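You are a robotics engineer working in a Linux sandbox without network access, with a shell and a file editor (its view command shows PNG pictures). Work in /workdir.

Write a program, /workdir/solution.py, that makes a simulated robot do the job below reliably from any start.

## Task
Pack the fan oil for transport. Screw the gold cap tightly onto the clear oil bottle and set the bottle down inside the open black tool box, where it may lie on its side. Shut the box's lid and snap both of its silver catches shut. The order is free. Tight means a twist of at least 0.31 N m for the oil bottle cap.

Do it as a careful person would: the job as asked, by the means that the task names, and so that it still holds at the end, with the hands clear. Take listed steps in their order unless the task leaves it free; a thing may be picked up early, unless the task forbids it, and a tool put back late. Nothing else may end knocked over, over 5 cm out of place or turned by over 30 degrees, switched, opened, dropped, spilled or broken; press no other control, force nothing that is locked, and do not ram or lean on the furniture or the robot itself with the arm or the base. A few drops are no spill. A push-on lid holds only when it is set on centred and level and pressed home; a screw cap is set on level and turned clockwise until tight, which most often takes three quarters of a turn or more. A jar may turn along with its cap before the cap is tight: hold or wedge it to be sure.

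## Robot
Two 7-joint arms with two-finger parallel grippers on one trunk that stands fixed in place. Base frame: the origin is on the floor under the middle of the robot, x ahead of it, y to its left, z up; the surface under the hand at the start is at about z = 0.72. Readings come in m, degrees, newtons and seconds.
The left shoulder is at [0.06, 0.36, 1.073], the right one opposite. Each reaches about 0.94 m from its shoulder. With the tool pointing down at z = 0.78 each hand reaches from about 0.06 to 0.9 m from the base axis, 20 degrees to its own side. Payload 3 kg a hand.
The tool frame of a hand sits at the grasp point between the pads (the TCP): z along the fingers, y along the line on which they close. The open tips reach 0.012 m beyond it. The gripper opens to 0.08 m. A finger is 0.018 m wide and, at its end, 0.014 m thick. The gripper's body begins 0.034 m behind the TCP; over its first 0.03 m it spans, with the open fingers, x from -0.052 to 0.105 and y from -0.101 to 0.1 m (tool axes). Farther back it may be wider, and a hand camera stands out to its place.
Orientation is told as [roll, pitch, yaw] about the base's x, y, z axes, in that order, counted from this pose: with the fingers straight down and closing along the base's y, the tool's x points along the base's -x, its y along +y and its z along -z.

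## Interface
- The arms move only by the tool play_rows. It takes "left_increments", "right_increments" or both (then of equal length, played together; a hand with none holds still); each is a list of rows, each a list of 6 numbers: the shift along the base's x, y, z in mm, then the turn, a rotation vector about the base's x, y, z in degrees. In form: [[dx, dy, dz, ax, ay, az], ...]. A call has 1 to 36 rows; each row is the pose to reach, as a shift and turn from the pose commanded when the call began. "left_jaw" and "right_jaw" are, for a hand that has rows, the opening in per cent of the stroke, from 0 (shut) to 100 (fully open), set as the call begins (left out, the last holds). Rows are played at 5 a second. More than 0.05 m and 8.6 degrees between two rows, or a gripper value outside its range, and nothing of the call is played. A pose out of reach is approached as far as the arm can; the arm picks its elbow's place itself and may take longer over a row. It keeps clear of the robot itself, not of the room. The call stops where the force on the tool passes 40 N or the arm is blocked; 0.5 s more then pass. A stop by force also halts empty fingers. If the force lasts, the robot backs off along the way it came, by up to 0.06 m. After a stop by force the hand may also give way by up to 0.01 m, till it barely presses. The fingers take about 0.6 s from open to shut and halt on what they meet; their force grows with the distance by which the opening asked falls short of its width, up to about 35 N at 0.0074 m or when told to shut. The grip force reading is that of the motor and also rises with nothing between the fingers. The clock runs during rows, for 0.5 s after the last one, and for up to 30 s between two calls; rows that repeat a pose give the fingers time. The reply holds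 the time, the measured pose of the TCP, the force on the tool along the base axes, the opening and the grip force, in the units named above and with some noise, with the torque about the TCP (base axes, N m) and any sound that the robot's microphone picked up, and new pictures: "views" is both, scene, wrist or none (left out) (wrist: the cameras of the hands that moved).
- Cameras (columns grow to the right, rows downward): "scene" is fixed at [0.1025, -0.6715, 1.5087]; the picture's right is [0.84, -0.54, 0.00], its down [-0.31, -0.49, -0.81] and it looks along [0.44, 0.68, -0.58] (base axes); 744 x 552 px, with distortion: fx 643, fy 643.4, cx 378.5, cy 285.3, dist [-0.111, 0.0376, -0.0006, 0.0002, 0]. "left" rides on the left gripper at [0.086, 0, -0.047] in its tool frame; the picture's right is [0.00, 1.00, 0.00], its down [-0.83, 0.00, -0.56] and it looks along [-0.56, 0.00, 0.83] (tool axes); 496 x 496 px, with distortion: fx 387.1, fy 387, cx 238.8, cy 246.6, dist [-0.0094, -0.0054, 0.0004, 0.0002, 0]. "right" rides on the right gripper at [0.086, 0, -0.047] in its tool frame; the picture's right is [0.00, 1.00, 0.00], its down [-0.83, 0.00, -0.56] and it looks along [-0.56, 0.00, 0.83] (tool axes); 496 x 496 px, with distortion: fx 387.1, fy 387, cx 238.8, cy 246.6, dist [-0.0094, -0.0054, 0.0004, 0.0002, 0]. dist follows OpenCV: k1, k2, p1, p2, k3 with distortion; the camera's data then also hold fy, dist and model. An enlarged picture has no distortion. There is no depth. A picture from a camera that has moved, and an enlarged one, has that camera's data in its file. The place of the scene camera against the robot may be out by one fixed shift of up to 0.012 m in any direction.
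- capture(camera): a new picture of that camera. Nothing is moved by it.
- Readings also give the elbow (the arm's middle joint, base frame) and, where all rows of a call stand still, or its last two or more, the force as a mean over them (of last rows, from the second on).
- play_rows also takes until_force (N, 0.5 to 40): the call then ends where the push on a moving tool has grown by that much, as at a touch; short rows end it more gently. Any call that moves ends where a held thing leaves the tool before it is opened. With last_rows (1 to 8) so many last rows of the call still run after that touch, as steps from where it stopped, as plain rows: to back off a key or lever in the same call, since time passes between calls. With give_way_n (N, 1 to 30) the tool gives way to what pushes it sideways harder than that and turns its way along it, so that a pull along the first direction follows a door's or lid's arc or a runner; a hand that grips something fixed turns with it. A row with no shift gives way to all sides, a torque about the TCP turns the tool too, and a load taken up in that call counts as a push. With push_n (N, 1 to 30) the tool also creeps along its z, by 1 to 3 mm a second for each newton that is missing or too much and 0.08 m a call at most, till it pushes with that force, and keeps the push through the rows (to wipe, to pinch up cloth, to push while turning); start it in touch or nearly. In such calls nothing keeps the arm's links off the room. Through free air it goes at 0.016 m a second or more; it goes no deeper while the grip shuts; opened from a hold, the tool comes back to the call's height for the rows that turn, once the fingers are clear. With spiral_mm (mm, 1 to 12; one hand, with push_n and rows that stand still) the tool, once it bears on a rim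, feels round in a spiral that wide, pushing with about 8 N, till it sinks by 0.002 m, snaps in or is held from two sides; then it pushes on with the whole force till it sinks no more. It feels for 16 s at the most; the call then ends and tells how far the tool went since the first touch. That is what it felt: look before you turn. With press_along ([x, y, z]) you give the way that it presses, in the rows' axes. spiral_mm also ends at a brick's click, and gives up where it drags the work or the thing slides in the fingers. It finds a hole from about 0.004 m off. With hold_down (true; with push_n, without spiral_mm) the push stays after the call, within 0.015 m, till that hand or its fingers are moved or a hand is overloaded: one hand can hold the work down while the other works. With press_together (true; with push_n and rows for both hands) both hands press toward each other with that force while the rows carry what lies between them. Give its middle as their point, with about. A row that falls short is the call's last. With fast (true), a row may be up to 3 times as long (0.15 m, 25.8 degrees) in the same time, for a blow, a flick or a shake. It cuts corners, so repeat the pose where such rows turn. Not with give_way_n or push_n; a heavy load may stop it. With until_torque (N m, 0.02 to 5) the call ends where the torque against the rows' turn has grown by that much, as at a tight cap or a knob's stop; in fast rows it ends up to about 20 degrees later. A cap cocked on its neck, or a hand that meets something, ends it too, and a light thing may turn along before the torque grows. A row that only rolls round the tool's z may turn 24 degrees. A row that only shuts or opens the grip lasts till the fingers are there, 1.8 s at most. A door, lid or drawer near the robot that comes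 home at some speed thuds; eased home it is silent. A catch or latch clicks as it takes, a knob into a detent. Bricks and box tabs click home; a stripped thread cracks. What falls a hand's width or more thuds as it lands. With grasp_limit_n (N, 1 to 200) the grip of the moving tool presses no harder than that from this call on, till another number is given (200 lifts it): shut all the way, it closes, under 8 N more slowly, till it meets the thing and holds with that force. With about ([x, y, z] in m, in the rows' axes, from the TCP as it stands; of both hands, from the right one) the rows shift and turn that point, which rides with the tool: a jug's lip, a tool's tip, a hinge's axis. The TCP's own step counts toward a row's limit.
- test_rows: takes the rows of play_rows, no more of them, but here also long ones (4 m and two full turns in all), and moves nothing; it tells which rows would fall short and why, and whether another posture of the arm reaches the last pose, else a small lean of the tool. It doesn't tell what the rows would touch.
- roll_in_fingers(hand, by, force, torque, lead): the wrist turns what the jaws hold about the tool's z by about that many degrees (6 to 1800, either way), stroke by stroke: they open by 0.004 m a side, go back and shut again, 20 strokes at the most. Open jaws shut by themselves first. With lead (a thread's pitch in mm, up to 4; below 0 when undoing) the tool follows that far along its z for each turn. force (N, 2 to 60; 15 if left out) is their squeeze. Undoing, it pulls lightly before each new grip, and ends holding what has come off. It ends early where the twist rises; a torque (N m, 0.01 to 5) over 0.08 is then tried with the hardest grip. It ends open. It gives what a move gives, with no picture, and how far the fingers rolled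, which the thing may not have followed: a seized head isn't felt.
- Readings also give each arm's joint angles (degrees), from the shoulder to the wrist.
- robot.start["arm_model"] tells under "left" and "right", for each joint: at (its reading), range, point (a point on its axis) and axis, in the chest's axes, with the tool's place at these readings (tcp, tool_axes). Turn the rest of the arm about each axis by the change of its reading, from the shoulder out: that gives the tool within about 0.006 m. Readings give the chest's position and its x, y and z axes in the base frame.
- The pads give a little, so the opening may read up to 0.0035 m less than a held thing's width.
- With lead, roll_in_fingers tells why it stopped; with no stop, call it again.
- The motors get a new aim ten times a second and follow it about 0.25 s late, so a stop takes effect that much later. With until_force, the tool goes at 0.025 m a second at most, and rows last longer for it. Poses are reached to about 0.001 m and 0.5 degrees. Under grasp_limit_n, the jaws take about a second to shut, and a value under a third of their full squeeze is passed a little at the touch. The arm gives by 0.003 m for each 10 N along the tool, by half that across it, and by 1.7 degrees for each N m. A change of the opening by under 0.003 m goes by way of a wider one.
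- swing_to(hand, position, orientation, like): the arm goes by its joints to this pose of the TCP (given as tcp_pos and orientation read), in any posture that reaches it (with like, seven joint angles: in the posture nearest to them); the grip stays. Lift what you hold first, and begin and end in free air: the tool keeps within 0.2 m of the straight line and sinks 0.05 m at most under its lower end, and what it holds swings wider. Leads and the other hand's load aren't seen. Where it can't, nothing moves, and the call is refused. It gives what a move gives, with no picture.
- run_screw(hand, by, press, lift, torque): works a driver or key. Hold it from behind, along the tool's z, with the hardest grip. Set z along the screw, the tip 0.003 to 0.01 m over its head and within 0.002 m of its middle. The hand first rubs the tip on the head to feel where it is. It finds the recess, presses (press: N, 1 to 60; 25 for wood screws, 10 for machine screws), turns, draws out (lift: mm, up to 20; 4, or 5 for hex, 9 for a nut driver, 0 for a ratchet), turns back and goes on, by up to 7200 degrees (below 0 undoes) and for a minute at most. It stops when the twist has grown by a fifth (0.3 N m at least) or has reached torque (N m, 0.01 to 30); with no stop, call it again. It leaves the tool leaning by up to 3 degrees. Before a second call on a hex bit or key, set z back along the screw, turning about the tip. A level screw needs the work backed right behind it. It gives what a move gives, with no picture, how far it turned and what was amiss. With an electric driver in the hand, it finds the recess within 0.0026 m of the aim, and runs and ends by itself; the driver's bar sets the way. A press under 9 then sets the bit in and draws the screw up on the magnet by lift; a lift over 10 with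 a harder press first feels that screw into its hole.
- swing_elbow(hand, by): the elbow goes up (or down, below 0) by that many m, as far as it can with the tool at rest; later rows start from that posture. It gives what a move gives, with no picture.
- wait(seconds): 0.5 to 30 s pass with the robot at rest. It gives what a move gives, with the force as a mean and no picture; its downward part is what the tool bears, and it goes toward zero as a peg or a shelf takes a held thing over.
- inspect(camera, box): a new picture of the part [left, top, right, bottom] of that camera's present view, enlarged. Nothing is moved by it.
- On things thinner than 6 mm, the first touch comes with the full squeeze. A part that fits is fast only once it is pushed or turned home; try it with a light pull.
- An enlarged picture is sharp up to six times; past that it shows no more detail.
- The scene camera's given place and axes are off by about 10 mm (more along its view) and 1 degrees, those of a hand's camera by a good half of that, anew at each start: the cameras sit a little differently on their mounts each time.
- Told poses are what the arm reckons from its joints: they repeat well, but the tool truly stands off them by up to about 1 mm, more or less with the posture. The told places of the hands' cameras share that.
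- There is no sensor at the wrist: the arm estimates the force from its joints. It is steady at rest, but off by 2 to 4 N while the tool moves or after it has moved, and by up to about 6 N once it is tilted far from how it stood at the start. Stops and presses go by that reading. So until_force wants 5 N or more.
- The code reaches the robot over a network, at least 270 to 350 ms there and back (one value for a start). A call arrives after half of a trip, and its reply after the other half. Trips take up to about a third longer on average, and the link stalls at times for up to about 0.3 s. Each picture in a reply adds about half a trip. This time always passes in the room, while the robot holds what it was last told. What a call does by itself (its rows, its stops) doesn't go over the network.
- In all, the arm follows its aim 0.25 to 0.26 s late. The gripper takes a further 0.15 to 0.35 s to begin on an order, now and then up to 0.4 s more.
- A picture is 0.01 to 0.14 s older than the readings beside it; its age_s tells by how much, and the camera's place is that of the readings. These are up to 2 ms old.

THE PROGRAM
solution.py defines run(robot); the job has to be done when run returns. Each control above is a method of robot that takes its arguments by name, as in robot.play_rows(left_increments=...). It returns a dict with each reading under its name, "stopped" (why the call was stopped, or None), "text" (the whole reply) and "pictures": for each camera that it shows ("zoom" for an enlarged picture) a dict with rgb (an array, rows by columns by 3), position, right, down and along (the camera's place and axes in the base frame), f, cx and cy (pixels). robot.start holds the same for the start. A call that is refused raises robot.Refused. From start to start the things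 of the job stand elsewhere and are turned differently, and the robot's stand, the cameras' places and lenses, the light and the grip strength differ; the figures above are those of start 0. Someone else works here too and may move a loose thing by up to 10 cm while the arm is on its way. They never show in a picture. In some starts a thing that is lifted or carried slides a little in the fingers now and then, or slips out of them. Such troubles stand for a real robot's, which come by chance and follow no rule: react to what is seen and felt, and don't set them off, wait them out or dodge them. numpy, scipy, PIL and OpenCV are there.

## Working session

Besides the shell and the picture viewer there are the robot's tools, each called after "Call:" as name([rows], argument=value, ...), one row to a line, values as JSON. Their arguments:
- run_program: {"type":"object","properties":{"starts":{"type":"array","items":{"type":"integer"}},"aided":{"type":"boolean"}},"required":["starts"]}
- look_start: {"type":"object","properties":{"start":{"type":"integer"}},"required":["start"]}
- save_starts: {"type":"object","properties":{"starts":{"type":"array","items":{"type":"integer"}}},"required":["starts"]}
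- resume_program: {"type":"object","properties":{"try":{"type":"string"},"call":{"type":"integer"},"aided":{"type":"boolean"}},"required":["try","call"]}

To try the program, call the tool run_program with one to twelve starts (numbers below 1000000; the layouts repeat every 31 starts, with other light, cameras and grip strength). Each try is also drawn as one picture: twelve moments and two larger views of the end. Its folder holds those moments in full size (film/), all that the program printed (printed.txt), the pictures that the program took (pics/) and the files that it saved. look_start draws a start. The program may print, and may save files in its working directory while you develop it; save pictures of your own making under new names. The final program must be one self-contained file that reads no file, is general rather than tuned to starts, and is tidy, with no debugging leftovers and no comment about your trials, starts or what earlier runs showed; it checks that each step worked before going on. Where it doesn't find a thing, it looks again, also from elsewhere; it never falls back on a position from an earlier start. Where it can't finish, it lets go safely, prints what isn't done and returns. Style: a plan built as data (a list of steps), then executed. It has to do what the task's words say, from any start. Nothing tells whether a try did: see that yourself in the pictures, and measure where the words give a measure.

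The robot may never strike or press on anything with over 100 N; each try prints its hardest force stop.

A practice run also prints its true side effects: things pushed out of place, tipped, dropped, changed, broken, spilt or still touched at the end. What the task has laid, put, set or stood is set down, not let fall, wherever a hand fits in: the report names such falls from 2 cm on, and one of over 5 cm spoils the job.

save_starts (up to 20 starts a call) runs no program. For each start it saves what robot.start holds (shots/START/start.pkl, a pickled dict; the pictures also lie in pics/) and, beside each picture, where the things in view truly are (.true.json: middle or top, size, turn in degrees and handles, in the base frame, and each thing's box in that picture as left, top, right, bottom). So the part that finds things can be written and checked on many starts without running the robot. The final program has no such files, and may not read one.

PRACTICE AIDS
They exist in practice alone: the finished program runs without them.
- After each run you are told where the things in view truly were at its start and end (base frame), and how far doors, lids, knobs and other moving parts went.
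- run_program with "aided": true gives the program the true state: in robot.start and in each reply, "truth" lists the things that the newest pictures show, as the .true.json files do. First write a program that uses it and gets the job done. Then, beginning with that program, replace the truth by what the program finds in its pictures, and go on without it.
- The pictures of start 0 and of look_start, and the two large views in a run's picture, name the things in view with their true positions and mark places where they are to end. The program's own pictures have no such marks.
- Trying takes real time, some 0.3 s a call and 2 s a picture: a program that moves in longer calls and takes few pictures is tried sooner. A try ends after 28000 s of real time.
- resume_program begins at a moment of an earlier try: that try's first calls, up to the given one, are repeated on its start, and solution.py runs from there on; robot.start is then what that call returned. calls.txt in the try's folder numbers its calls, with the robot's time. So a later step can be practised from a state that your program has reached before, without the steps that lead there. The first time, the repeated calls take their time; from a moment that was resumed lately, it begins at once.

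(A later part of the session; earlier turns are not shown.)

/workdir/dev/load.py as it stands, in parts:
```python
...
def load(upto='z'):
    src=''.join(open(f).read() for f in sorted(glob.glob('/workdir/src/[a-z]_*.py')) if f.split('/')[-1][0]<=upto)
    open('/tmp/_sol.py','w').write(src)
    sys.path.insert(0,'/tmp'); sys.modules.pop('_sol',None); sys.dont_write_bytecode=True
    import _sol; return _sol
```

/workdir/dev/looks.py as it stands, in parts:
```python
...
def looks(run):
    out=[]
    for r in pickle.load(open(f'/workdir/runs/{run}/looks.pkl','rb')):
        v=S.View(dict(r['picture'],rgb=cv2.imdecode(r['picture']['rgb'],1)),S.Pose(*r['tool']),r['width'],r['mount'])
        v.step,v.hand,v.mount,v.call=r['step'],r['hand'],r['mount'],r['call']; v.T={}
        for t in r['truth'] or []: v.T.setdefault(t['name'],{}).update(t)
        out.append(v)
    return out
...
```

Call:
run_program(starts=[1,6,19,10,14,27], aided=true)

```text
start 1: the program ran to its end; ended at 429 s after 215 calls; force stops 0; side effects: none; picture: runs/017_start1/film.png
truly, at the start (base frame, m): oil bottle middle [0.512, 0.01, 0.786], turned 0.0 degrees; tool box top [0.636, -0.328, 0.724], turned -58.0 degrees; tool box lid middle [0.784, -0.236, 0.938], turned to 105.0 degrees (shut 0.0, open 105.0); right tool box catch middle [0.586, -0.491, 0.828], turned to 60.1 degrees (shut 0.0, open 100.0); left tool box catch middle [0.468, -0.3, 0.828], turned to 60.1 degrees (shut 0.0, open 100.0)
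truly, at the end (base frame, m): oil bottle middle [0.568, -0.326, 0.79], turned -96.0 degrees; tool box lid middle [0.634, -0.329, 0.887], turned to -0.0 degrees (shut 0.0, open 105.0); right tool box catch middle [0.598, -0.483, 0.843], turned to 0.1 degrees (shut 0.0, open 100.0); left tool box catch middle [0.48, -0.292, 0.843], turned to 0.1 degrees (shut 0.0, open 100.0)
truly, parts that move: tool box lid turns from 0 (shut) to 105 (open) degrees: 105 at the start, -0 to 105 on the way, -0 at the end; right tool box catch turns from 0 (shut) to 100 (open) degrees: 60.1 at the start, 0.1 to 60.4 on the way, 0.1 at the end; left tool box catch turns from 0 (shut) to 100 (open) degrees: 60.1 at the start, 0.1 to 60.3 on the way, 0.1 at the end; left table drawer slides from 0 (shut) to 300 (open) mm: 0 at the start, 0 to 0 on the way, 0 at the end; rim ring clip turns from 0 (shut) to 80 (open) degrees: 80 at the start, 80 to 80 on the way, 80 at the end; right table drawer slides from 0 (shut) to 300 (open) mm: 0 at the start, 0 to 0 on the way, 0 at the end
The cap took a twist of 0.46 N m.

start 6: the program ran to its end; ended at 402 s after 205 calls; force stops 0; side effects: none; picture: runs/017_start6/film.png
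truly, at the start (base frame, m): oil bottle middle [0.659, 0.203, 0.786], turned -109.0 degrees; tool box top [0.614, -0.253, 0.724], turned 83.0 degrees; tool box lid middle [0.441, -0.232, 0.938], turned to 105.0 degrees (shut 0.0, open 105.0); right tool box catch middle [0.755, -0.157, 0.828], turned to 60.1 degrees (shut 0.0, open 100.0); left tool box catch middle [0.728, -0.38, 0.828], turned to 60.1 degrees (shut 0.0, open 100.0)
truly, at the end (base frame, m): tool box lid middle [0.615, -0.253, 0.887], turned to -0.0 degrees (shut 0.0, open 105.0); right tool box catch middle [0.74, -0.155, 0.843], turned to 0.0 degrees (shut 0.0, open 100.0); left tool box catch middle [0.713, -0.378, 0.843], turned to 0.0 degrees (shut 0.0, open 100.0)
truly, parts that move: tool box lid turns from 0 (shut) to 105 (open) degrees: 105 at the start, -0 to 105 on the way, -0 at the end; right tool box catch turns from 0 (shut) to 100 (open) degrees: 60.1 at the start, 0 to 60.4 on the way, 0 at the end; left tool box catch turns from 0 (shut) to 100 (open) degrees: 60.1 at the start, 0 to 60.3 on the way, 0 at the end; left table drawer slides from 0 (shut) to 300 (open) mm: 0 at the start, 0 to 0 on the way, 0 at the end; rim ring clip turns from 0 (shut) to 80 (open) degrees: 80 at the start, 80 to 80 on the way, 80 at the end; right table drawer slides from 0 (shut) to 300 (open) mm: 0 at the start, 0 to 0 on the way, 0 at the end
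The cap took a twist of 0.65 N m.

start 19: the program ran to its end; ended at 491 s after 255 calls; force stops 0; side effects: none; picture: runs/017_start19/film.png
truly, at the start (base frame, m): oil bottle middle [0.571, 0.314, 0.786], turned -171.0 degrees; tool box top [0.504, -0.184, 0.724], turned 106.0 degrees; tool box lid middle [0.336, -0.233, 0.938], turned to 105.0 degrees (shut 0.0, open 105.0); right tool box catch middle [0.596, -0.041, 0.828], turned to 60.1 degrees (shut 0.0, open 100.0); left tool box catch middle [0.658, -0.256, 0.828], turned to 60.1 degrees (shut 0.0, open 100.0)
truly, at the end (base frame, m): oil bottle middle [0.573, -0.2, 0.79], turned -116.0 degrees; tool box lid middle [0.506, -0.184, 0.887], turned to -0.0 degrees (shut 0.0, open 105.0); right tool box catch middle [0.582, -0.045, 0.843], turned to 0.0 degrees (shut 0.0, open 100.0); left tool box catch middle [0.645, -0.26, 0.843], turned to 0.0 degrees (shut 0.0, open 100.0)
truly, parts that move: tool box lid turns from 0 (shut) to 105 (open) degrees: 105 at the start, -0 to 105 on the way, -0 at the end; right tool box catch turns from 0 (shut) to 100 (open) degrees: 60.1 at the start, 0 to 60.4 on the way, 0 at the end; left tool box catch turns from 0 (shut) to 100 (open) degrees: 60.1 at the start, 0 to 60.3 on the way, 0 at the end; left table drawer slides from 0 (shut) to 300 (open) mm: 0 at the start, 0 to 0 on the way, 0 at the end; rim ring clip turns from 0 (shut) to 80 (open) degrees: 80 at the start, 80 to 80 on the way, 80 at the end
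The cap took a twist of 0.58 N m.

start 10: the program ran to its end; ended at 463 s after 241 calls; force stops 0; side effects: none; picture: runs/017_start10/film.png
truly, at the start (base frame, m): oil bottle middle [0.518, 0.043, 0.786], turned 14.0 degrees; tool box top [0.569, -0.231, 0.724], turned 82.0 degrees; tool box lid middle [0.396, -0.208, 0.938], turned to 105.0 degrees (shut 0.0, open 105.0); right tool box catch middle [0.711, -0.137, 0.828], turned to 60.1 degrees (shut 0.0, open 100.0); left tool box catch middle [0.681, -0.359, 0.828], turned to 60.1 degrees (shut 0.0, open 100.0)
truly, at the end (base frame, m): tool box lid middle [0.571, -0.231, 0.887], turned to -0.0 degrees (shut 0.0, open 105.0); right tool box catch middle [0.696, -0.134, 0.843], turned to 0.0 degrees (shut 0.0, open 100.0); left tool box catch middle [0.667, -0.356, 0.843], turned to 0.0 degrees (shut 0.0, open 100.0)
truly, parts that move: tool box lid turns from 0 (shut) to 105 (open) degrees: 105 at the start, -0 to 105 on the way, -0 at the end; right tool box catch turns from 0 (shut) to 100 (open) degrees: 60.1 at the start, 0 to 60.4 on the way, 0 at the end; left tool box catch turns from 0 (shut) to 100 (open) degrees: 60.1 at the start, 0 to 60.3 on the way, 0 at the end; left table drawer slides from 0 (shut) to 300 (open) mm: 0 at the start, 0 to 0 on the way, 0 at the end; rim ring clip turns from 0 (shut) to 80 (open) degrees: 80 at the start, 80 to 80 on the way, 80 at the end; right table drawer slides from 0 (shut) to 300 (open) mm: 0 at the start, 0 to 0 on the way, 0 at the end
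The cap took a twist of 0.45 N m.

start 14: the program ran to its end; ended at 387 s after 189 calls; force stops 0; side effects: none; picture: runs/017_start14/film.png
truly, at the start (base frame, m): oil bottle middle [0.543, 0.184, 0.786], turned -179.0 degrees; tool box top [0.628, -0.354, 0.724], turned -115.0 degrees; tool box lid middle [0.786, -0.429, 0.938], turned to 105.0 degrees (shut 0.0, open 105.0); right tool box catch middle [0.464, -0.4, 0.828], turned to 60.1 degrees (shut 0.0, open 100.0); left tool box catch middle [0.56, -0.198, 0.828], turned to 60.1 degrees (shut 0.0, open 100.0)
truly, at the end (base frame, m): oil bottle middle [0.675, -0.365, 0.79], turned -16.0 degrees; tool box lid middle [0.626, -0.353, 0.887], turned to -0.0 degrees (shut 0.0, open 105.0); right tool box catch middle [0.477, -0.406, 0.843], turned to 0.1 degrees (shut 0.0, open 100.0); left tool box catch middle [0.572, -0.204, 0.843], turned to 0.1 degrees (shut 0.0, open 100.0)
truly, parts that move: tool box lid turns from 0 (shut) to 105 (open) degrees: 105 at the start, -0 to 105 on the way, -0 at the end; right tool box catch turns from 0 (shut) to 100 (open) degrees: 60.1 at the start, 0.1 to 60.4 on the way, 0.1 at the end; left tool box catch turns from 0 (shut) to 100 (open) degrees: 60.1 at the start, 0.1 to 60.3 on the way, 0.1 at the end; left table drawer slides from 0 (shut) to 300 (open) mm: 0 at the start, 0 to 0 on the way, 0 at the end; rim ring clip turns from 0 (shut) to 80 (open) degrees: 80 at the start, 80 to 80 on the way, 80 at the end; right table drawer slides from 0 (shut) to 300 (open) mm: 0 at the start, 0 to 0 on the way, 0 at the end
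The cap took a twist of 0.49 N m.

start 27: the program ran to its end; ended at 403 s after 194 calls; force stops 0; side effects: none; picture: runs/017_start27/film.png
truly, at the start (base frame, m): oil bottle middle [0.505, -0.017, 0.786], turned 31.0 degrees; tool box top [0.615, -0.36, 0.724], turned -5.0 degrees; tool box lid middle [0.63, -0.186, 0.938], turned to 105.0 degrees (shut 0.0, open 105.0); right tool box catch middle [0.716, -0.497, 0.828], turned to 60.2 degrees (shut 0.0, open 100.0); left tool box catch middle [0.493, -0.478, 0.828], turned to 60.2 degrees (shut 0.0, open 100.0)
truly, at the end (base frame, m): oil bottle middle [0.577, -0.418, 0.79], turned 158.0 degrees; tool box lid middle [0.615, -0.362, 0.887], turned to -0.0 degrees (shut 0.0, open 105.0); right tool box catch middle [0.717, -0.483, 0.843], turned to 0.1 degrees (shut 0.0, open 100.0); left tool box catch middle [0.494, -0.464, 0.843], turned to 0.1 degrees (shut 0.0, open 100.0); oil bottle cap middle [0.577, -0.418, 0.849], turned -77.0 degrees
truly, parts that move: tool box lid turns from 0 (shut) to 105 (open) degrees: 105 at the start, -0 to 105 on the way, -0 at the end; right tool box catch turns from 0 (shut) to 100 (open) degrees: 60.2 at the start, 0.1 to 60.4 on the way, 0.1 at the end; left tool box catch turns from 0 (shut) to 100 (open) degrees: 60.2 at the start, 0.1 to 60.3 on the way, 0.1 at the end; left table drawer slides from 0 (shut) to 300 (open) mm: 0 at the start, 0 to 0 on the way, 0 at the end; rim ring clip turns from 0 (shut) to 80 (open) degrees: 80 at the start, 80 to 80 on the way, 80 at the end; right table drawer slides from 0 (shut) to 300 (open) mm: 0 at the start, 0 to 0 on the way, 0 at the end
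The cap took a twist of 0.54 N m.
```

```bash
cd /workdir/dev && cat > dig.py <<'E'
import sys,re,glob,pickle,numpy as np
np.set_printoptions(precision=3,suppress=True)
arr=lambda s:np.array(s.split(),float)
for pre in sys.argv[1:]:
  for d in sorted(glob.glob(f'/workdir/runs/{pre}*'),key=lambda d:int(re.findall(r'\d+',d)[-1])):
    txt=open(d+'/out.txt').read(); out=[d.split('/')[-1].replace('start','')]
    seats=[arr(m) for m in re.findall(r'seat \[(.*?)\]',txt)]
    if seats: out.append(f'dabs {len(seats)} {np.round(seats[-1]*1000,1).tolist()}')
    out.append('sink '+str([round(arr(m)[2]*1000,1).item() for m in re.findall(r'stroke \S+ \[(.*?)\]',txt)][1::2]))
    out.append('tw '+str([len(arr(m)) for m in re.findall(r'twists \[(.*?)\]',txt)]))
    out.append('box '+str(min([max(map(float,m.split(','))) for m in re.findall(r'box Box\S+ \[(.*?)\]',txt)] or [0]))[:4])
    out.append('down '+str([round(arr(m)[2]*1000).__int__() for m in re.findall(r' down \[(.*?)\]',txt)]))
    out.append('gold '+str([m[:4] for m in re.findall(r'stowed .*\] (\S+)',txt)]))
    out.append('catch '+''.join('c' if 'click' in m else '-' for m in re.findall(r'\d catch (.*)',txt)))
    last={}
    for i,r in enumerate(pickle.load(open(d+'/looks.pkl','rb'))):
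        T={t['name']:t for t in r['truth'] or []}; p,R=r['tool']
        c=T.get('oil bottle cap')
        held=0.02<r['width']<0.027
        if c and held:
            off=(np.array(c['centre'])-p)@R-[0,0,0.0055]
            if np.abs(off).max()>0.0028 or c['tilt']>2: out.append(f'SLID@{i} {np.round(off*1000).tolist()} t{c["tilt"]}')
    out+=['\n    '+re.sub(' +',' ',l)[:130] for l in txt.splitlines() if re.search(r'TROUBLE|Error|carry \d+ None|! reach|left the tool|passes|blocked',l)]
    print(*out)
E
python3 dig.py 017
```

```text
017_1 dabs 9 [-2.1, -0.7, -0.3] sink [-2.8] tw [9] box 0.57 down [0] gold ['0.94'] catch cc
017_6 dabs 3 [0.1, -1.5, -0.1] sink [-3.1] tw [9] box 0.67 down [0, 0] gold ['0.99'] catch cc
017_10 dabs 5 [1.0, -1.5, 0.2] sink [-1.8, -0.8, -1.2] tw [5] box 0.64 down [0, 0] gold ['0.99'] catch cc
017_14 dabs 6 [1.8, -0.5, -0.0] sink [-2.4] tw [11] box 0.56 down [1] gold ['0.99'] catch cc SLID@24 [-3.0, -1.0, 2.0] t1
017_19 dabs 22 [-3.0, -0.9, 0.1] sink [-2.6] tw [4] box 0.69 down [0] gold ['0.99'] catch cc
017_27 dabs 7 [1.8, 1.3, -0.0] sink [-2.9] tw [6] box 0.56 down [0] gold ['0.93'] catch cc
```

Call:
run_program(starts=[1002,1012,1003,1013,1014,1020,1021,1022], aided=true)

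```text
start 1002: the program ran to its end; ended at 466 s after 241 calls; force stops 0; side effects: none; picture: runs/018_start1002/film.png
truly, at the start (base frame, m): oil bottle middle [0.518, 0.043, 0.786], turned 14.0 degrees; tool box top [0.569, -0.231, 0.724], turned 82.0 degrees; tool box lid middle [0.396, -0.208, 0.938], turned to 105.0 degrees (shut 0.0, open 105.0); right tool box catch middle [0.711, -0.137, 0.828], turned to 60.1 degrees (shut 0.0, open 100.0); left tool box catch middle [0.681, -0.359, 0.828], turned to 60.1 degrees (shut 0.0, open 100.0)
truly, at the end (base frame, m): tool box lid middle [0.571, -0.231, 0.887], turned to -0.0 degrees (shut 0.0, open 105.0); right tool box catch middle [0.697, -0.135, 0.843], turned to -0.0 degrees (shut 0.0, open 100.0); left tool box catch middle [0.667, -0.357, 0.843], turned to 0.1 degrees (shut 0.0, open 100.0)
truly, parts that move: tool box lid turns from 0 (shut) to 105 (open) degrees: 105 at the start, -0 to 105 on the way, -0 at the end; right tool box catch turns from 0 (shut) to 100 (open) degrees: 60.1 at the start, -0 to 60.4 on the way, -0 at the end; left tool box catch turns from 0 (shut) to 100 (open) degrees: 60.1 at the start, 0.1 to 60.3 on the way, 0.1 at the end; left table drawer slides from 0 (shut) to 300 (open) mm: 0 at the start, 0 to 0 on the way, 0 at the end; rim ring clip turns from 0 (shut) to 80 (open) degrees: 80 at the start, 80 to 80 on the way, 80 at the end; right table drawer slides from 0 (shut) to 300 (open) mm: 0 at the start, 0 to 0 on the way, 0 at the end
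The cap took a twist of 0.51 N m.

start 1012: the program ran to its end; ended at 398 s after 191 calls; force stops 0; side effects: none; picture: runs/018_start1012/film.png
truly, at the start (base frame, m): oil bottle middle [0.517, 0.299, 0.786], turned -113.0 degrees; tool box top [0.661, -0.326, 0.724], turned 135.0 degrees; tool box lid middle [0.538, -0.45, 0.938], turned to 105.0 degrees (shut 0.0, open 105.0); right tool box catch middle [0.671, -0.156, 0.828], turned to 60.1 degrees (shut 0.0, open 100.0); left tool box catch middle [0.831, -0.313, 0.828], turned to 60.1 degrees (shut 0.0, open 100.0)
truly, at the end (base frame, m): oil bottle middle [0.728, -0.307, 0.79], turned 114.0 degrees; tool box top [0.66, -0.327, 0.724], turned 135.0 degrees; tool box lid middle [0.662, -0.325, 0.887], turned to -0.0 degrees (shut 0.0, open 105.0); right tool box catch middle [0.661, -0.167, 0.843], turned to 0.0 degrees (shut 0.0, open 100.0); left tool box catch middle [0.82, -0.325, 0.843], turned to 0.0 degrees (shut 0.0, open 100.0)
truly, parts that move: tool box lid turns from 0 (shut) to 105 (open) degrees: 105 at the start, -0 to 105 on the way, -0 at the end; right tool box catch turns from 0 (shut) to 100 (open) degrees: 60.1 at the start, 0 to 60.3 on the way, 0 at the end; left tool box catch turns from 0 (shut) to 100 (open) degrees: 60.1 at the start, 0 to 60.3 on the way, 0 at the end; left table drawer slides from 0 (shut) to 300 (open) mm: 0 at the start, 0 to 0 on the way, 0 at the end; rim ring clip turns from 0 (shut) to 80 (open) degrees: 80 at the start, 80 to 80 on the way, 80 at the end; right table drawer slides from 0 (shut) to 300 (open) mm: 0 at the start, 0 to 0 on the way, 0 at the end
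The cap took a twist of 0.48 N m.

start 1003: the program ran to its end; ended at 414 s after 206 calls; force stops 0; side effects: none; picture: runs/018_start1003/film.png
truly, at the start (base frame, m): oil bottle middle [0.502, 0.245, 0.786], turned -143.0 degrees; tool box top [0.609, -0.225, 0.724], turned -83.0 degrees; tool box lid middle [0.782, -0.203, 0.938], turned to 105.0 degrees (shut 0.0, open 105.0); right tool box catch middle [0.496, -0.352, 0.828], turned to 60.1 degrees (shut 0.0, open 100.0); left tool box catch middle [0.468, -0.13, 0.828], turned to 60.1 degrees (shut 0.0, open 100.0)
truly, at the end (base frame, m): tool box lid middle [0.607, -0.225, 0.887], turned to -0.0 degrees (shut 0.0, open 105.0); right tool box catch middle [0.51, -0.35, 0.843], turned to 0.1 degrees (shut 0.0, open 100.0); left tool box catch middle [0.482, -0.127, 0.843], turned to 0.0 degrees (shut 0.0, open 100.0)
truly, parts that move: tool box lid turns from 0 (shut) to 105 (open) degrees: 105 at the start, -0 to 105 on the way, -0 at the end; right tool box catch turns from 0 (shut) to 100 (open) degrees: 60.1 at the start, 0.1 to 60.4 on the way, 0.1 at the end; left tool box catch turns from 0 (shut) to 100 (open) degrees: 60.1 at the start, 0 to 60.3 on the way, 0 at the end; left table drawer slides from 0 (shut) to 300 (open) mm: 0 at the start, 0 to 0 on the way, 0 at the end; rim ring clip turns from 0 (shut) to 80 (open) degrees: 80 at the start, 80 to 80 on the way, 80 at the end; right table drawer slides from 0 (shut) to 300 (open) mm: 0 at the start, 0 to 0 on the way, 0 at the end
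The cap took a twist of 0.45 N m.

start 1013: the program ran to its end; ended at 412 s after 215 calls; force stops 0; side effects: none; picture: runs/018_start1013/film.png
truly, at the start (base frame, m): oil bottle middle [0.592, 0.189, 0.786], turned -135.0 degrees; tool box top [0.515, -0.267, 0.724], turned -113.0 degrees; tool box lid middle [0.676, -0.335, 0.938], turned to 105.0 degrees (shut 0.0, open 105.0); right tool box catch middle [0.353, -0.321, 0.828], turned to 60.1 degrees (shut 0.0, open 100.0); left tool box catch middle [0.44, -0.114, 0.828], turned to 60.1 degrees (shut 0.0, open 100.0); tool box middle [0.514, -0.267, 0.781], turned -113.0 degrees; tape measure middle [0.535, -0.362, 0.757], turned 67.0 degrees
truly, at the end (base frame, m): tool box lid middle [0.513, -0.266, 0.887], turned to -0.0 degrees (shut 0.0, open 105.0); right tool box catch middle [0.366, -0.326, 0.843], turned to 0.1 degrees (shut 0.0, open 100.0); left tool box catch middle [0.453, -0.12, 0.843], turned to 0.1 degrees (shut 0.0, open 100.0)
truly, parts that move: tool box lid turns from 0 (shut) to 105 (open) degrees: 105 at the start, -0 to 105 on the way, -0 at the end; right tool box catch turns from 0 (shut) to 100 (open) degrees: 60.1 at the start, 0.1 to 60.3 on the way, 0.1 at the end; left tool box catch turns from 0 (shut) to 100 (open) degrees: 60.1 at the start, 0.1 to 60.3 on the way, 0.1 at the end; left table drawer slides from 0 (shut) to 300 (open) mm: 0 at the start, 0 to 0 on the way, 0 at the end; rim ring clip turns from 0 (shut) to 80 (open) degrees: 80 at the start, 80 to 80 on the way, 80 at the end; right table drawer slides from 0 (shut) to 300 (open) mm: 0 at the start, 0 to 0 on the way, 0 at the end
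The cap took a twist of 0.45 N m.

start 1014: the program ran to its end; ended at 209 s after 111 calls; force stops 0; side effects: oil bottle/cap is still touched; picture: runs/018_start1014/film.png
truly, at the start (base frame, m): oil bottle middle [0.608, 0.041, 0.786], turned -41.0 degrees; tool box top [0.729, -0.237, 0.724], turned -106.0 degrees; tool box lid middle [0.897, -0.284, 0.938], turned to 105.0 degrees (shut 0.0, open 105.0); right tool box catch middle [0.576, -0.311, 0.828], turned to 60.1 degrees (shut 0.0, open 100.0); left tool box catch middle [0.635, -0.095, 0.828], turned to 60.1 degrees (shut 0.0, open 100.0)
truly, at the end (base frame, m): oil bottle middle [0.608, 0.041, 0.786], turned -41.0 degrees; tool box top [0.729, -0.237, 0.724], turned -106.0 degrees; tool box lid middle [0.897, -0.284, 0.938], turned to 105.0 degrees (shut 0.0, open 105.0); right tool box catch middle [0.576, -0.311, 0.828], turned to 60.1 degrees (shut 0.0, open 100.0); left tool box catch middle [0.635, -0.095, 0.828], turned to 60.1 degrees (shut 0.0, open 100.0); oil bottle cap middle [0.609, 0.04, 0.894], turned -105.0 degrees; masking tape middle [0.758, -0.131, 0.736], turned 74.0 degrees; tool box middle [0.728, -0.237, 0.781], turned -106.0 degrees; right table drawer middle [0.762, -0.148, 0.611], slid to 0.0 (shut 0.0, open 0.3); steel parts dish middle [0.93, 0.17, 0.733], turned -90.0 degrees; pliers middle [0.672, -0.303, 0.732], turned 74.0 degrees; spanner middle [0.712, -0.316, 0.728], turned 74.0 degrees; left table drawer middle [0.762, 0.307, 0.611], slid to 0.0 (shut 0.0, open 0.3); tape measure middle [0.761, -0.329, 0.757], turned 74.0 degrees; spinner nut middle [0.95, 0.27, 0.733], turned -90.0 degrees
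truly, parts that move: tool box lid turns from 0 (shut) to 105 (open) degrees: 105 at the start, 105 to 105 on the way, 105 at the end; right tool box catch turns from 0 (shut) to 100 (open) degrees: 60.1 at the start, 60.1 to 60.1 on the way, 60.1 at the end; left tool box catch turns from 0 (shut) to 100 (open) degrees: 60.1 at the start, 60.1 to 60.1 on the way, 60.1 at the end; left table drawer slides from 0 (shut) to 300 (open) mm: 0 at the start, 0 to 0 on the way, 0 at the end; rim ring clip turns from 0 (shut) to 80 (open) degrees: 80 at the start, 80 to 80 on the way, 80 at the end; right table drawer slides from 0 (shut) to 300 (open) mm: 0 at the start, 0 to 0 on the way, 0 at the end
Couldn't set the cap on the bottle: it is no longer there
Couldn't set the cap on the bottle: it is no longer there

start 1020: the program ran to its end; ended at 367 s after 189 calls; force stops 0; side effects: none; picture: runs/018_start1020/film.png
truly, at the start (base frame, m): oil bottle middle [0.474, -0.088, 0.786], turned -130.0 degrees; tool box top [0.564, -0.328, 0.724], turned 171.0 degrees; tool box lid middle [0.538, -0.501, 0.938], turned to 105.0 degrees (shut 0.0, open 105.0); right tool box catch middle [0.473, -0.184, 0.828], turned to 60.1 degrees (shut 0.0, open 100.0); left tool box catch middle [0.694, -0.218, 0.828], turned to 60.1 degrees (shut 0.0, open 100.0)
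truly, at the end (base frame, m): oil bottle middle [0.606, -0.277, 0.79], turned 121.0 degrees; tool box lid middle [0.564, -0.326, 0.887], turned to -0.0 degrees (shut 0.0, open 105.0); right tool box catch middle [0.471, -0.198, 0.843], turned to 0.0 degrees (shut 0.0, open 100.0); left tool box catch middle [0.692, -0.232, 0.843], turned to 0.0 degrees (shut 0.0, open 100.0)
truly, parts that move: tool box lid turns from 0 (shut) to 105 (open) degrees: 105 at the start, -0 to 105 on the way, -0 at the end; right tool box catch turns from 0 (shut) to 100 (open) degrees: 60.1 at the start, 0 to 60.4 on the way, 0 at the end; left tool box catch turns from 0 (shut) to 100 (open) degrees: 60.1 at the start, 0 to 60.3 on the way, 0 at the end; rim ring clip turns from 0 (shut) to 80 (open) degrees: 80 at the start, 80 to 80 on the way, 80 at the end; left table drawer slides from 0 (shut) to 300 (open) mm: 0 at the start, 0 to 0 on the way, 0 at the end; right table drawer slides from 0 (shut) to 300 (open) mm: 0 at the start, 0 to 0 on the way, 0 at the end
The cap took a twist of 0.50 N m.

start 1021: the program ran to its end; ended at 377 s after 175 calls; force stops 0; side effects: none; picture: runs/018_start1021/film.png
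truly, at the start (base frame, m): oil bottle middle [0.545, 0.034, 0.786], turned -116.0 degrees; tool box top [0.605, -0.313, 0.724], turned -107.0 degrees; tool box lid middle [0.772, -0.363, 0.938], turned to 105.0 degrees (shut 0.0, open 105.0); right tool box catch middle [0.45, -0.383, 0.828], turned to 60.1 degrees (shut 0.0, open 100.0); left tool box catch middle [0.514, -0.169, 0.828], turned to 60.1 degrees (shut 0.0, open 100.0)
truly, at the end (base frame, m): oil bottle middle [0.666, -0.305, 0.79], turned 58.0 degrees; tool box lid middle [0.614, -0.308, 0.887], turned to -0.0 degrees (shut 0.0, open 105.0); right tool box catch middle [0.477, -0.388, 0.843], turned to 0.0 degrees (shut 0.0, open 100.0); left tool box catch middle [0.534, -0.171, 0.843], turned to 0.1 degrees (shut 0.0, open 100.0)
truly, parts that move: tool box lid turns from 0 (shut) to 105 (open) degrees: 105 at the start, -0 to 105 on the way, -0 at the end; right tool box catch turns from 0 (shut) to 100 (open) degrees: 60.1 at the start, 0 to 60.3 on the way, 0 at the end; left tool box catch turns from 0 (shut) to 100 (open) degrees: 60.1 at the start, 0.1 to 60.3 on the way, 0.1 at the end; left table drawer slides from 0 (shut) to 300 (open) mm: 0 at the start, 0 to 0 on the way, 0 at the end; rim ring clip turns from 0 (shut) to 80 (open) degrees: 80 at the start, 80 to 80 on the way, 80 at the end; right table drawer slides from 0 (shut) to 300 (open) mm: 0 at the start, 0 to 0 on the way, 0 at the end
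The cap took a twist of 0.45 N m.

start 1022: the program ran to its end; ended at 627 s after 311 calls; force stops 0; side effects: none; picture: runs/018_start1022/film.png
truly, at the start (base frame, m): oil bottle middle [0.626, 0.211, 0.786], turned -171.0 degrees; tool box top [0.655, -0.278, 0.724], turned -103.0 degrees; tool box lid middle [0.825, -0.317, 0.938], turned to 105.0 degrees (shut 0.0, open 105.0); right tool box catch middle [0.505, -0.359, 0.828], turned to 60.1 degrees (shut 0.0, open 100.0); left tool box catch middle [0.555, -0.141, 0.828], turned to 60.1 degrees (shut 0.0, open 100.0)
truly, at the end (base frame, m): oil bottle middle [0.703, -0.284, 0.79], turned 153.0 degrees; tool box top [0.655, -0.278, 0.724], turned -103.0 degrees; tool box lid middle [0.825, -0.317, 0.938], turned to 105.0 degrees (shut 0.0, open 105.0); right tool box catch middle [0.505, -0.359, 0.827], turned to 60.9 degrees (shut 0.0, open 100.0); left tool box catch middle [0.555, -0.14, 0.827], turned to 60.9 degrees (shut 0.0, open 100.0); oil bottle cap middle [0.703, -0.284, 0.848], turned -22.0 degrees
truly, parts that move: tool box lid turns from 0 (shut) to 105 (open) degrees: 105 at the start, 105 to 105 on the way, 105 at the end; right tool box catch turns from 0 (shut) to 100 (open) degrees: 60.1 at the start, 60.1 to 60.9 on the way, 60.9 at the end; left tool box catch turns from 0 (shut) to 100 (open) degrees: 60.1 at the start, 60.1 to 60.9 on the way, 60.9 at the end; left table drawer slides from 0 (shut) to 300 (open) mm: 0 at the start, 0 to 0 on the way, 0 at the end; rim ring clip turns from 0 (shut) to 80 (open) degrees: 80 at the start, 80 to 80 on the way, 80 at the end; right table drawer slides from 0 (shut) to 300 (open) mm: 0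 at the start, 0 to 0 on the way, 0 at the end
Couldn't make room for a hand at the cap: the bottle didn't come along
Couldn't tighten the cap: the right hand lost what it held
Couldn't find the things: the left hand can't get there
The cap took a twist of 0.54 N m.
Couldn't shut the lid: the lid is still open
Couldn't shut the lid: the lid is still open
```

```bash
cd /workdir && ls && wc -l src/* && python3 dev/dig.py 018 | head -100
```

```text
build.sh
dev
pics
runs
shots
solution.py
src
start0
  257 src/a_head.py
  389 src/b_vision.py
  213 src/c_arms.py
  123 src/d_hand.py
   87 src/e_ways.py
  549 src/f_job.py
 1618 total
018_1002 dabs 3 [-0.6, 1.2, -0.1] sink [-0.8, -1.1, -1.4] tw [8] box 0.61 down [1, 0] gold ['0.99'] catch cc
018_1003 dabs 6 [-1.4, 0.2, 0.2] sink [-3.6] tw [9] box 0.69 down [0] gold ['0.85'] catch cc
018_1012 dabs 2 [-0.0, -0.3, -0.0] sink [-2.7] tw [5] box 0.63 down [0, 1] gold ['0.94'] catch cc
018_1013 dabs 11 [-0.0, -2.9, -0.0] sink [-2.9] tw [12] box 0.55 down [-1] gold ['0.68'] catch cc
018_1014 sink [] tw [] box 0.69 down [0] gold [] catch  
     89.7 TROUBLE it is no longer there 
     208.2 TROUBLE it is no longer there
018_1020 dabs 5 [1.1, -1.2, -0.1] sink [-3.0] tw [9] box 0.49 down [-1] gold ['0.99'] catch cc
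018_1021 dabs 2 [-0.3, 0.1, -0.2] sink [-2.0] tw [6] box 0.61 down [0] gold ['0.99'] catch cc
018_1022 dabs 3 [-0.7, 0.9, 0.2] sink [-2.1] tw [9] box 0.57 down [0] gold ['1'] catch  SLID@44 [94.0, 193.0, 389.0] t0 SLID@46 [-3.0, -0.0, 66.0] t0 SLID@47 [2.0, 3.0, 65.0] t0 
     83.8 TROUBLE the bottle didn't come along 
     292.5 ! 153 row 8 (right hand): the held thing left the tool; the commanded  
     292.5 TROUBLE the right hand lost what it held 
     312.8 TROUBLE the left hand can't get there 
     523.1 TROUBLE the lid is still open 
     625.9 TROUBLE the lid is still open
```

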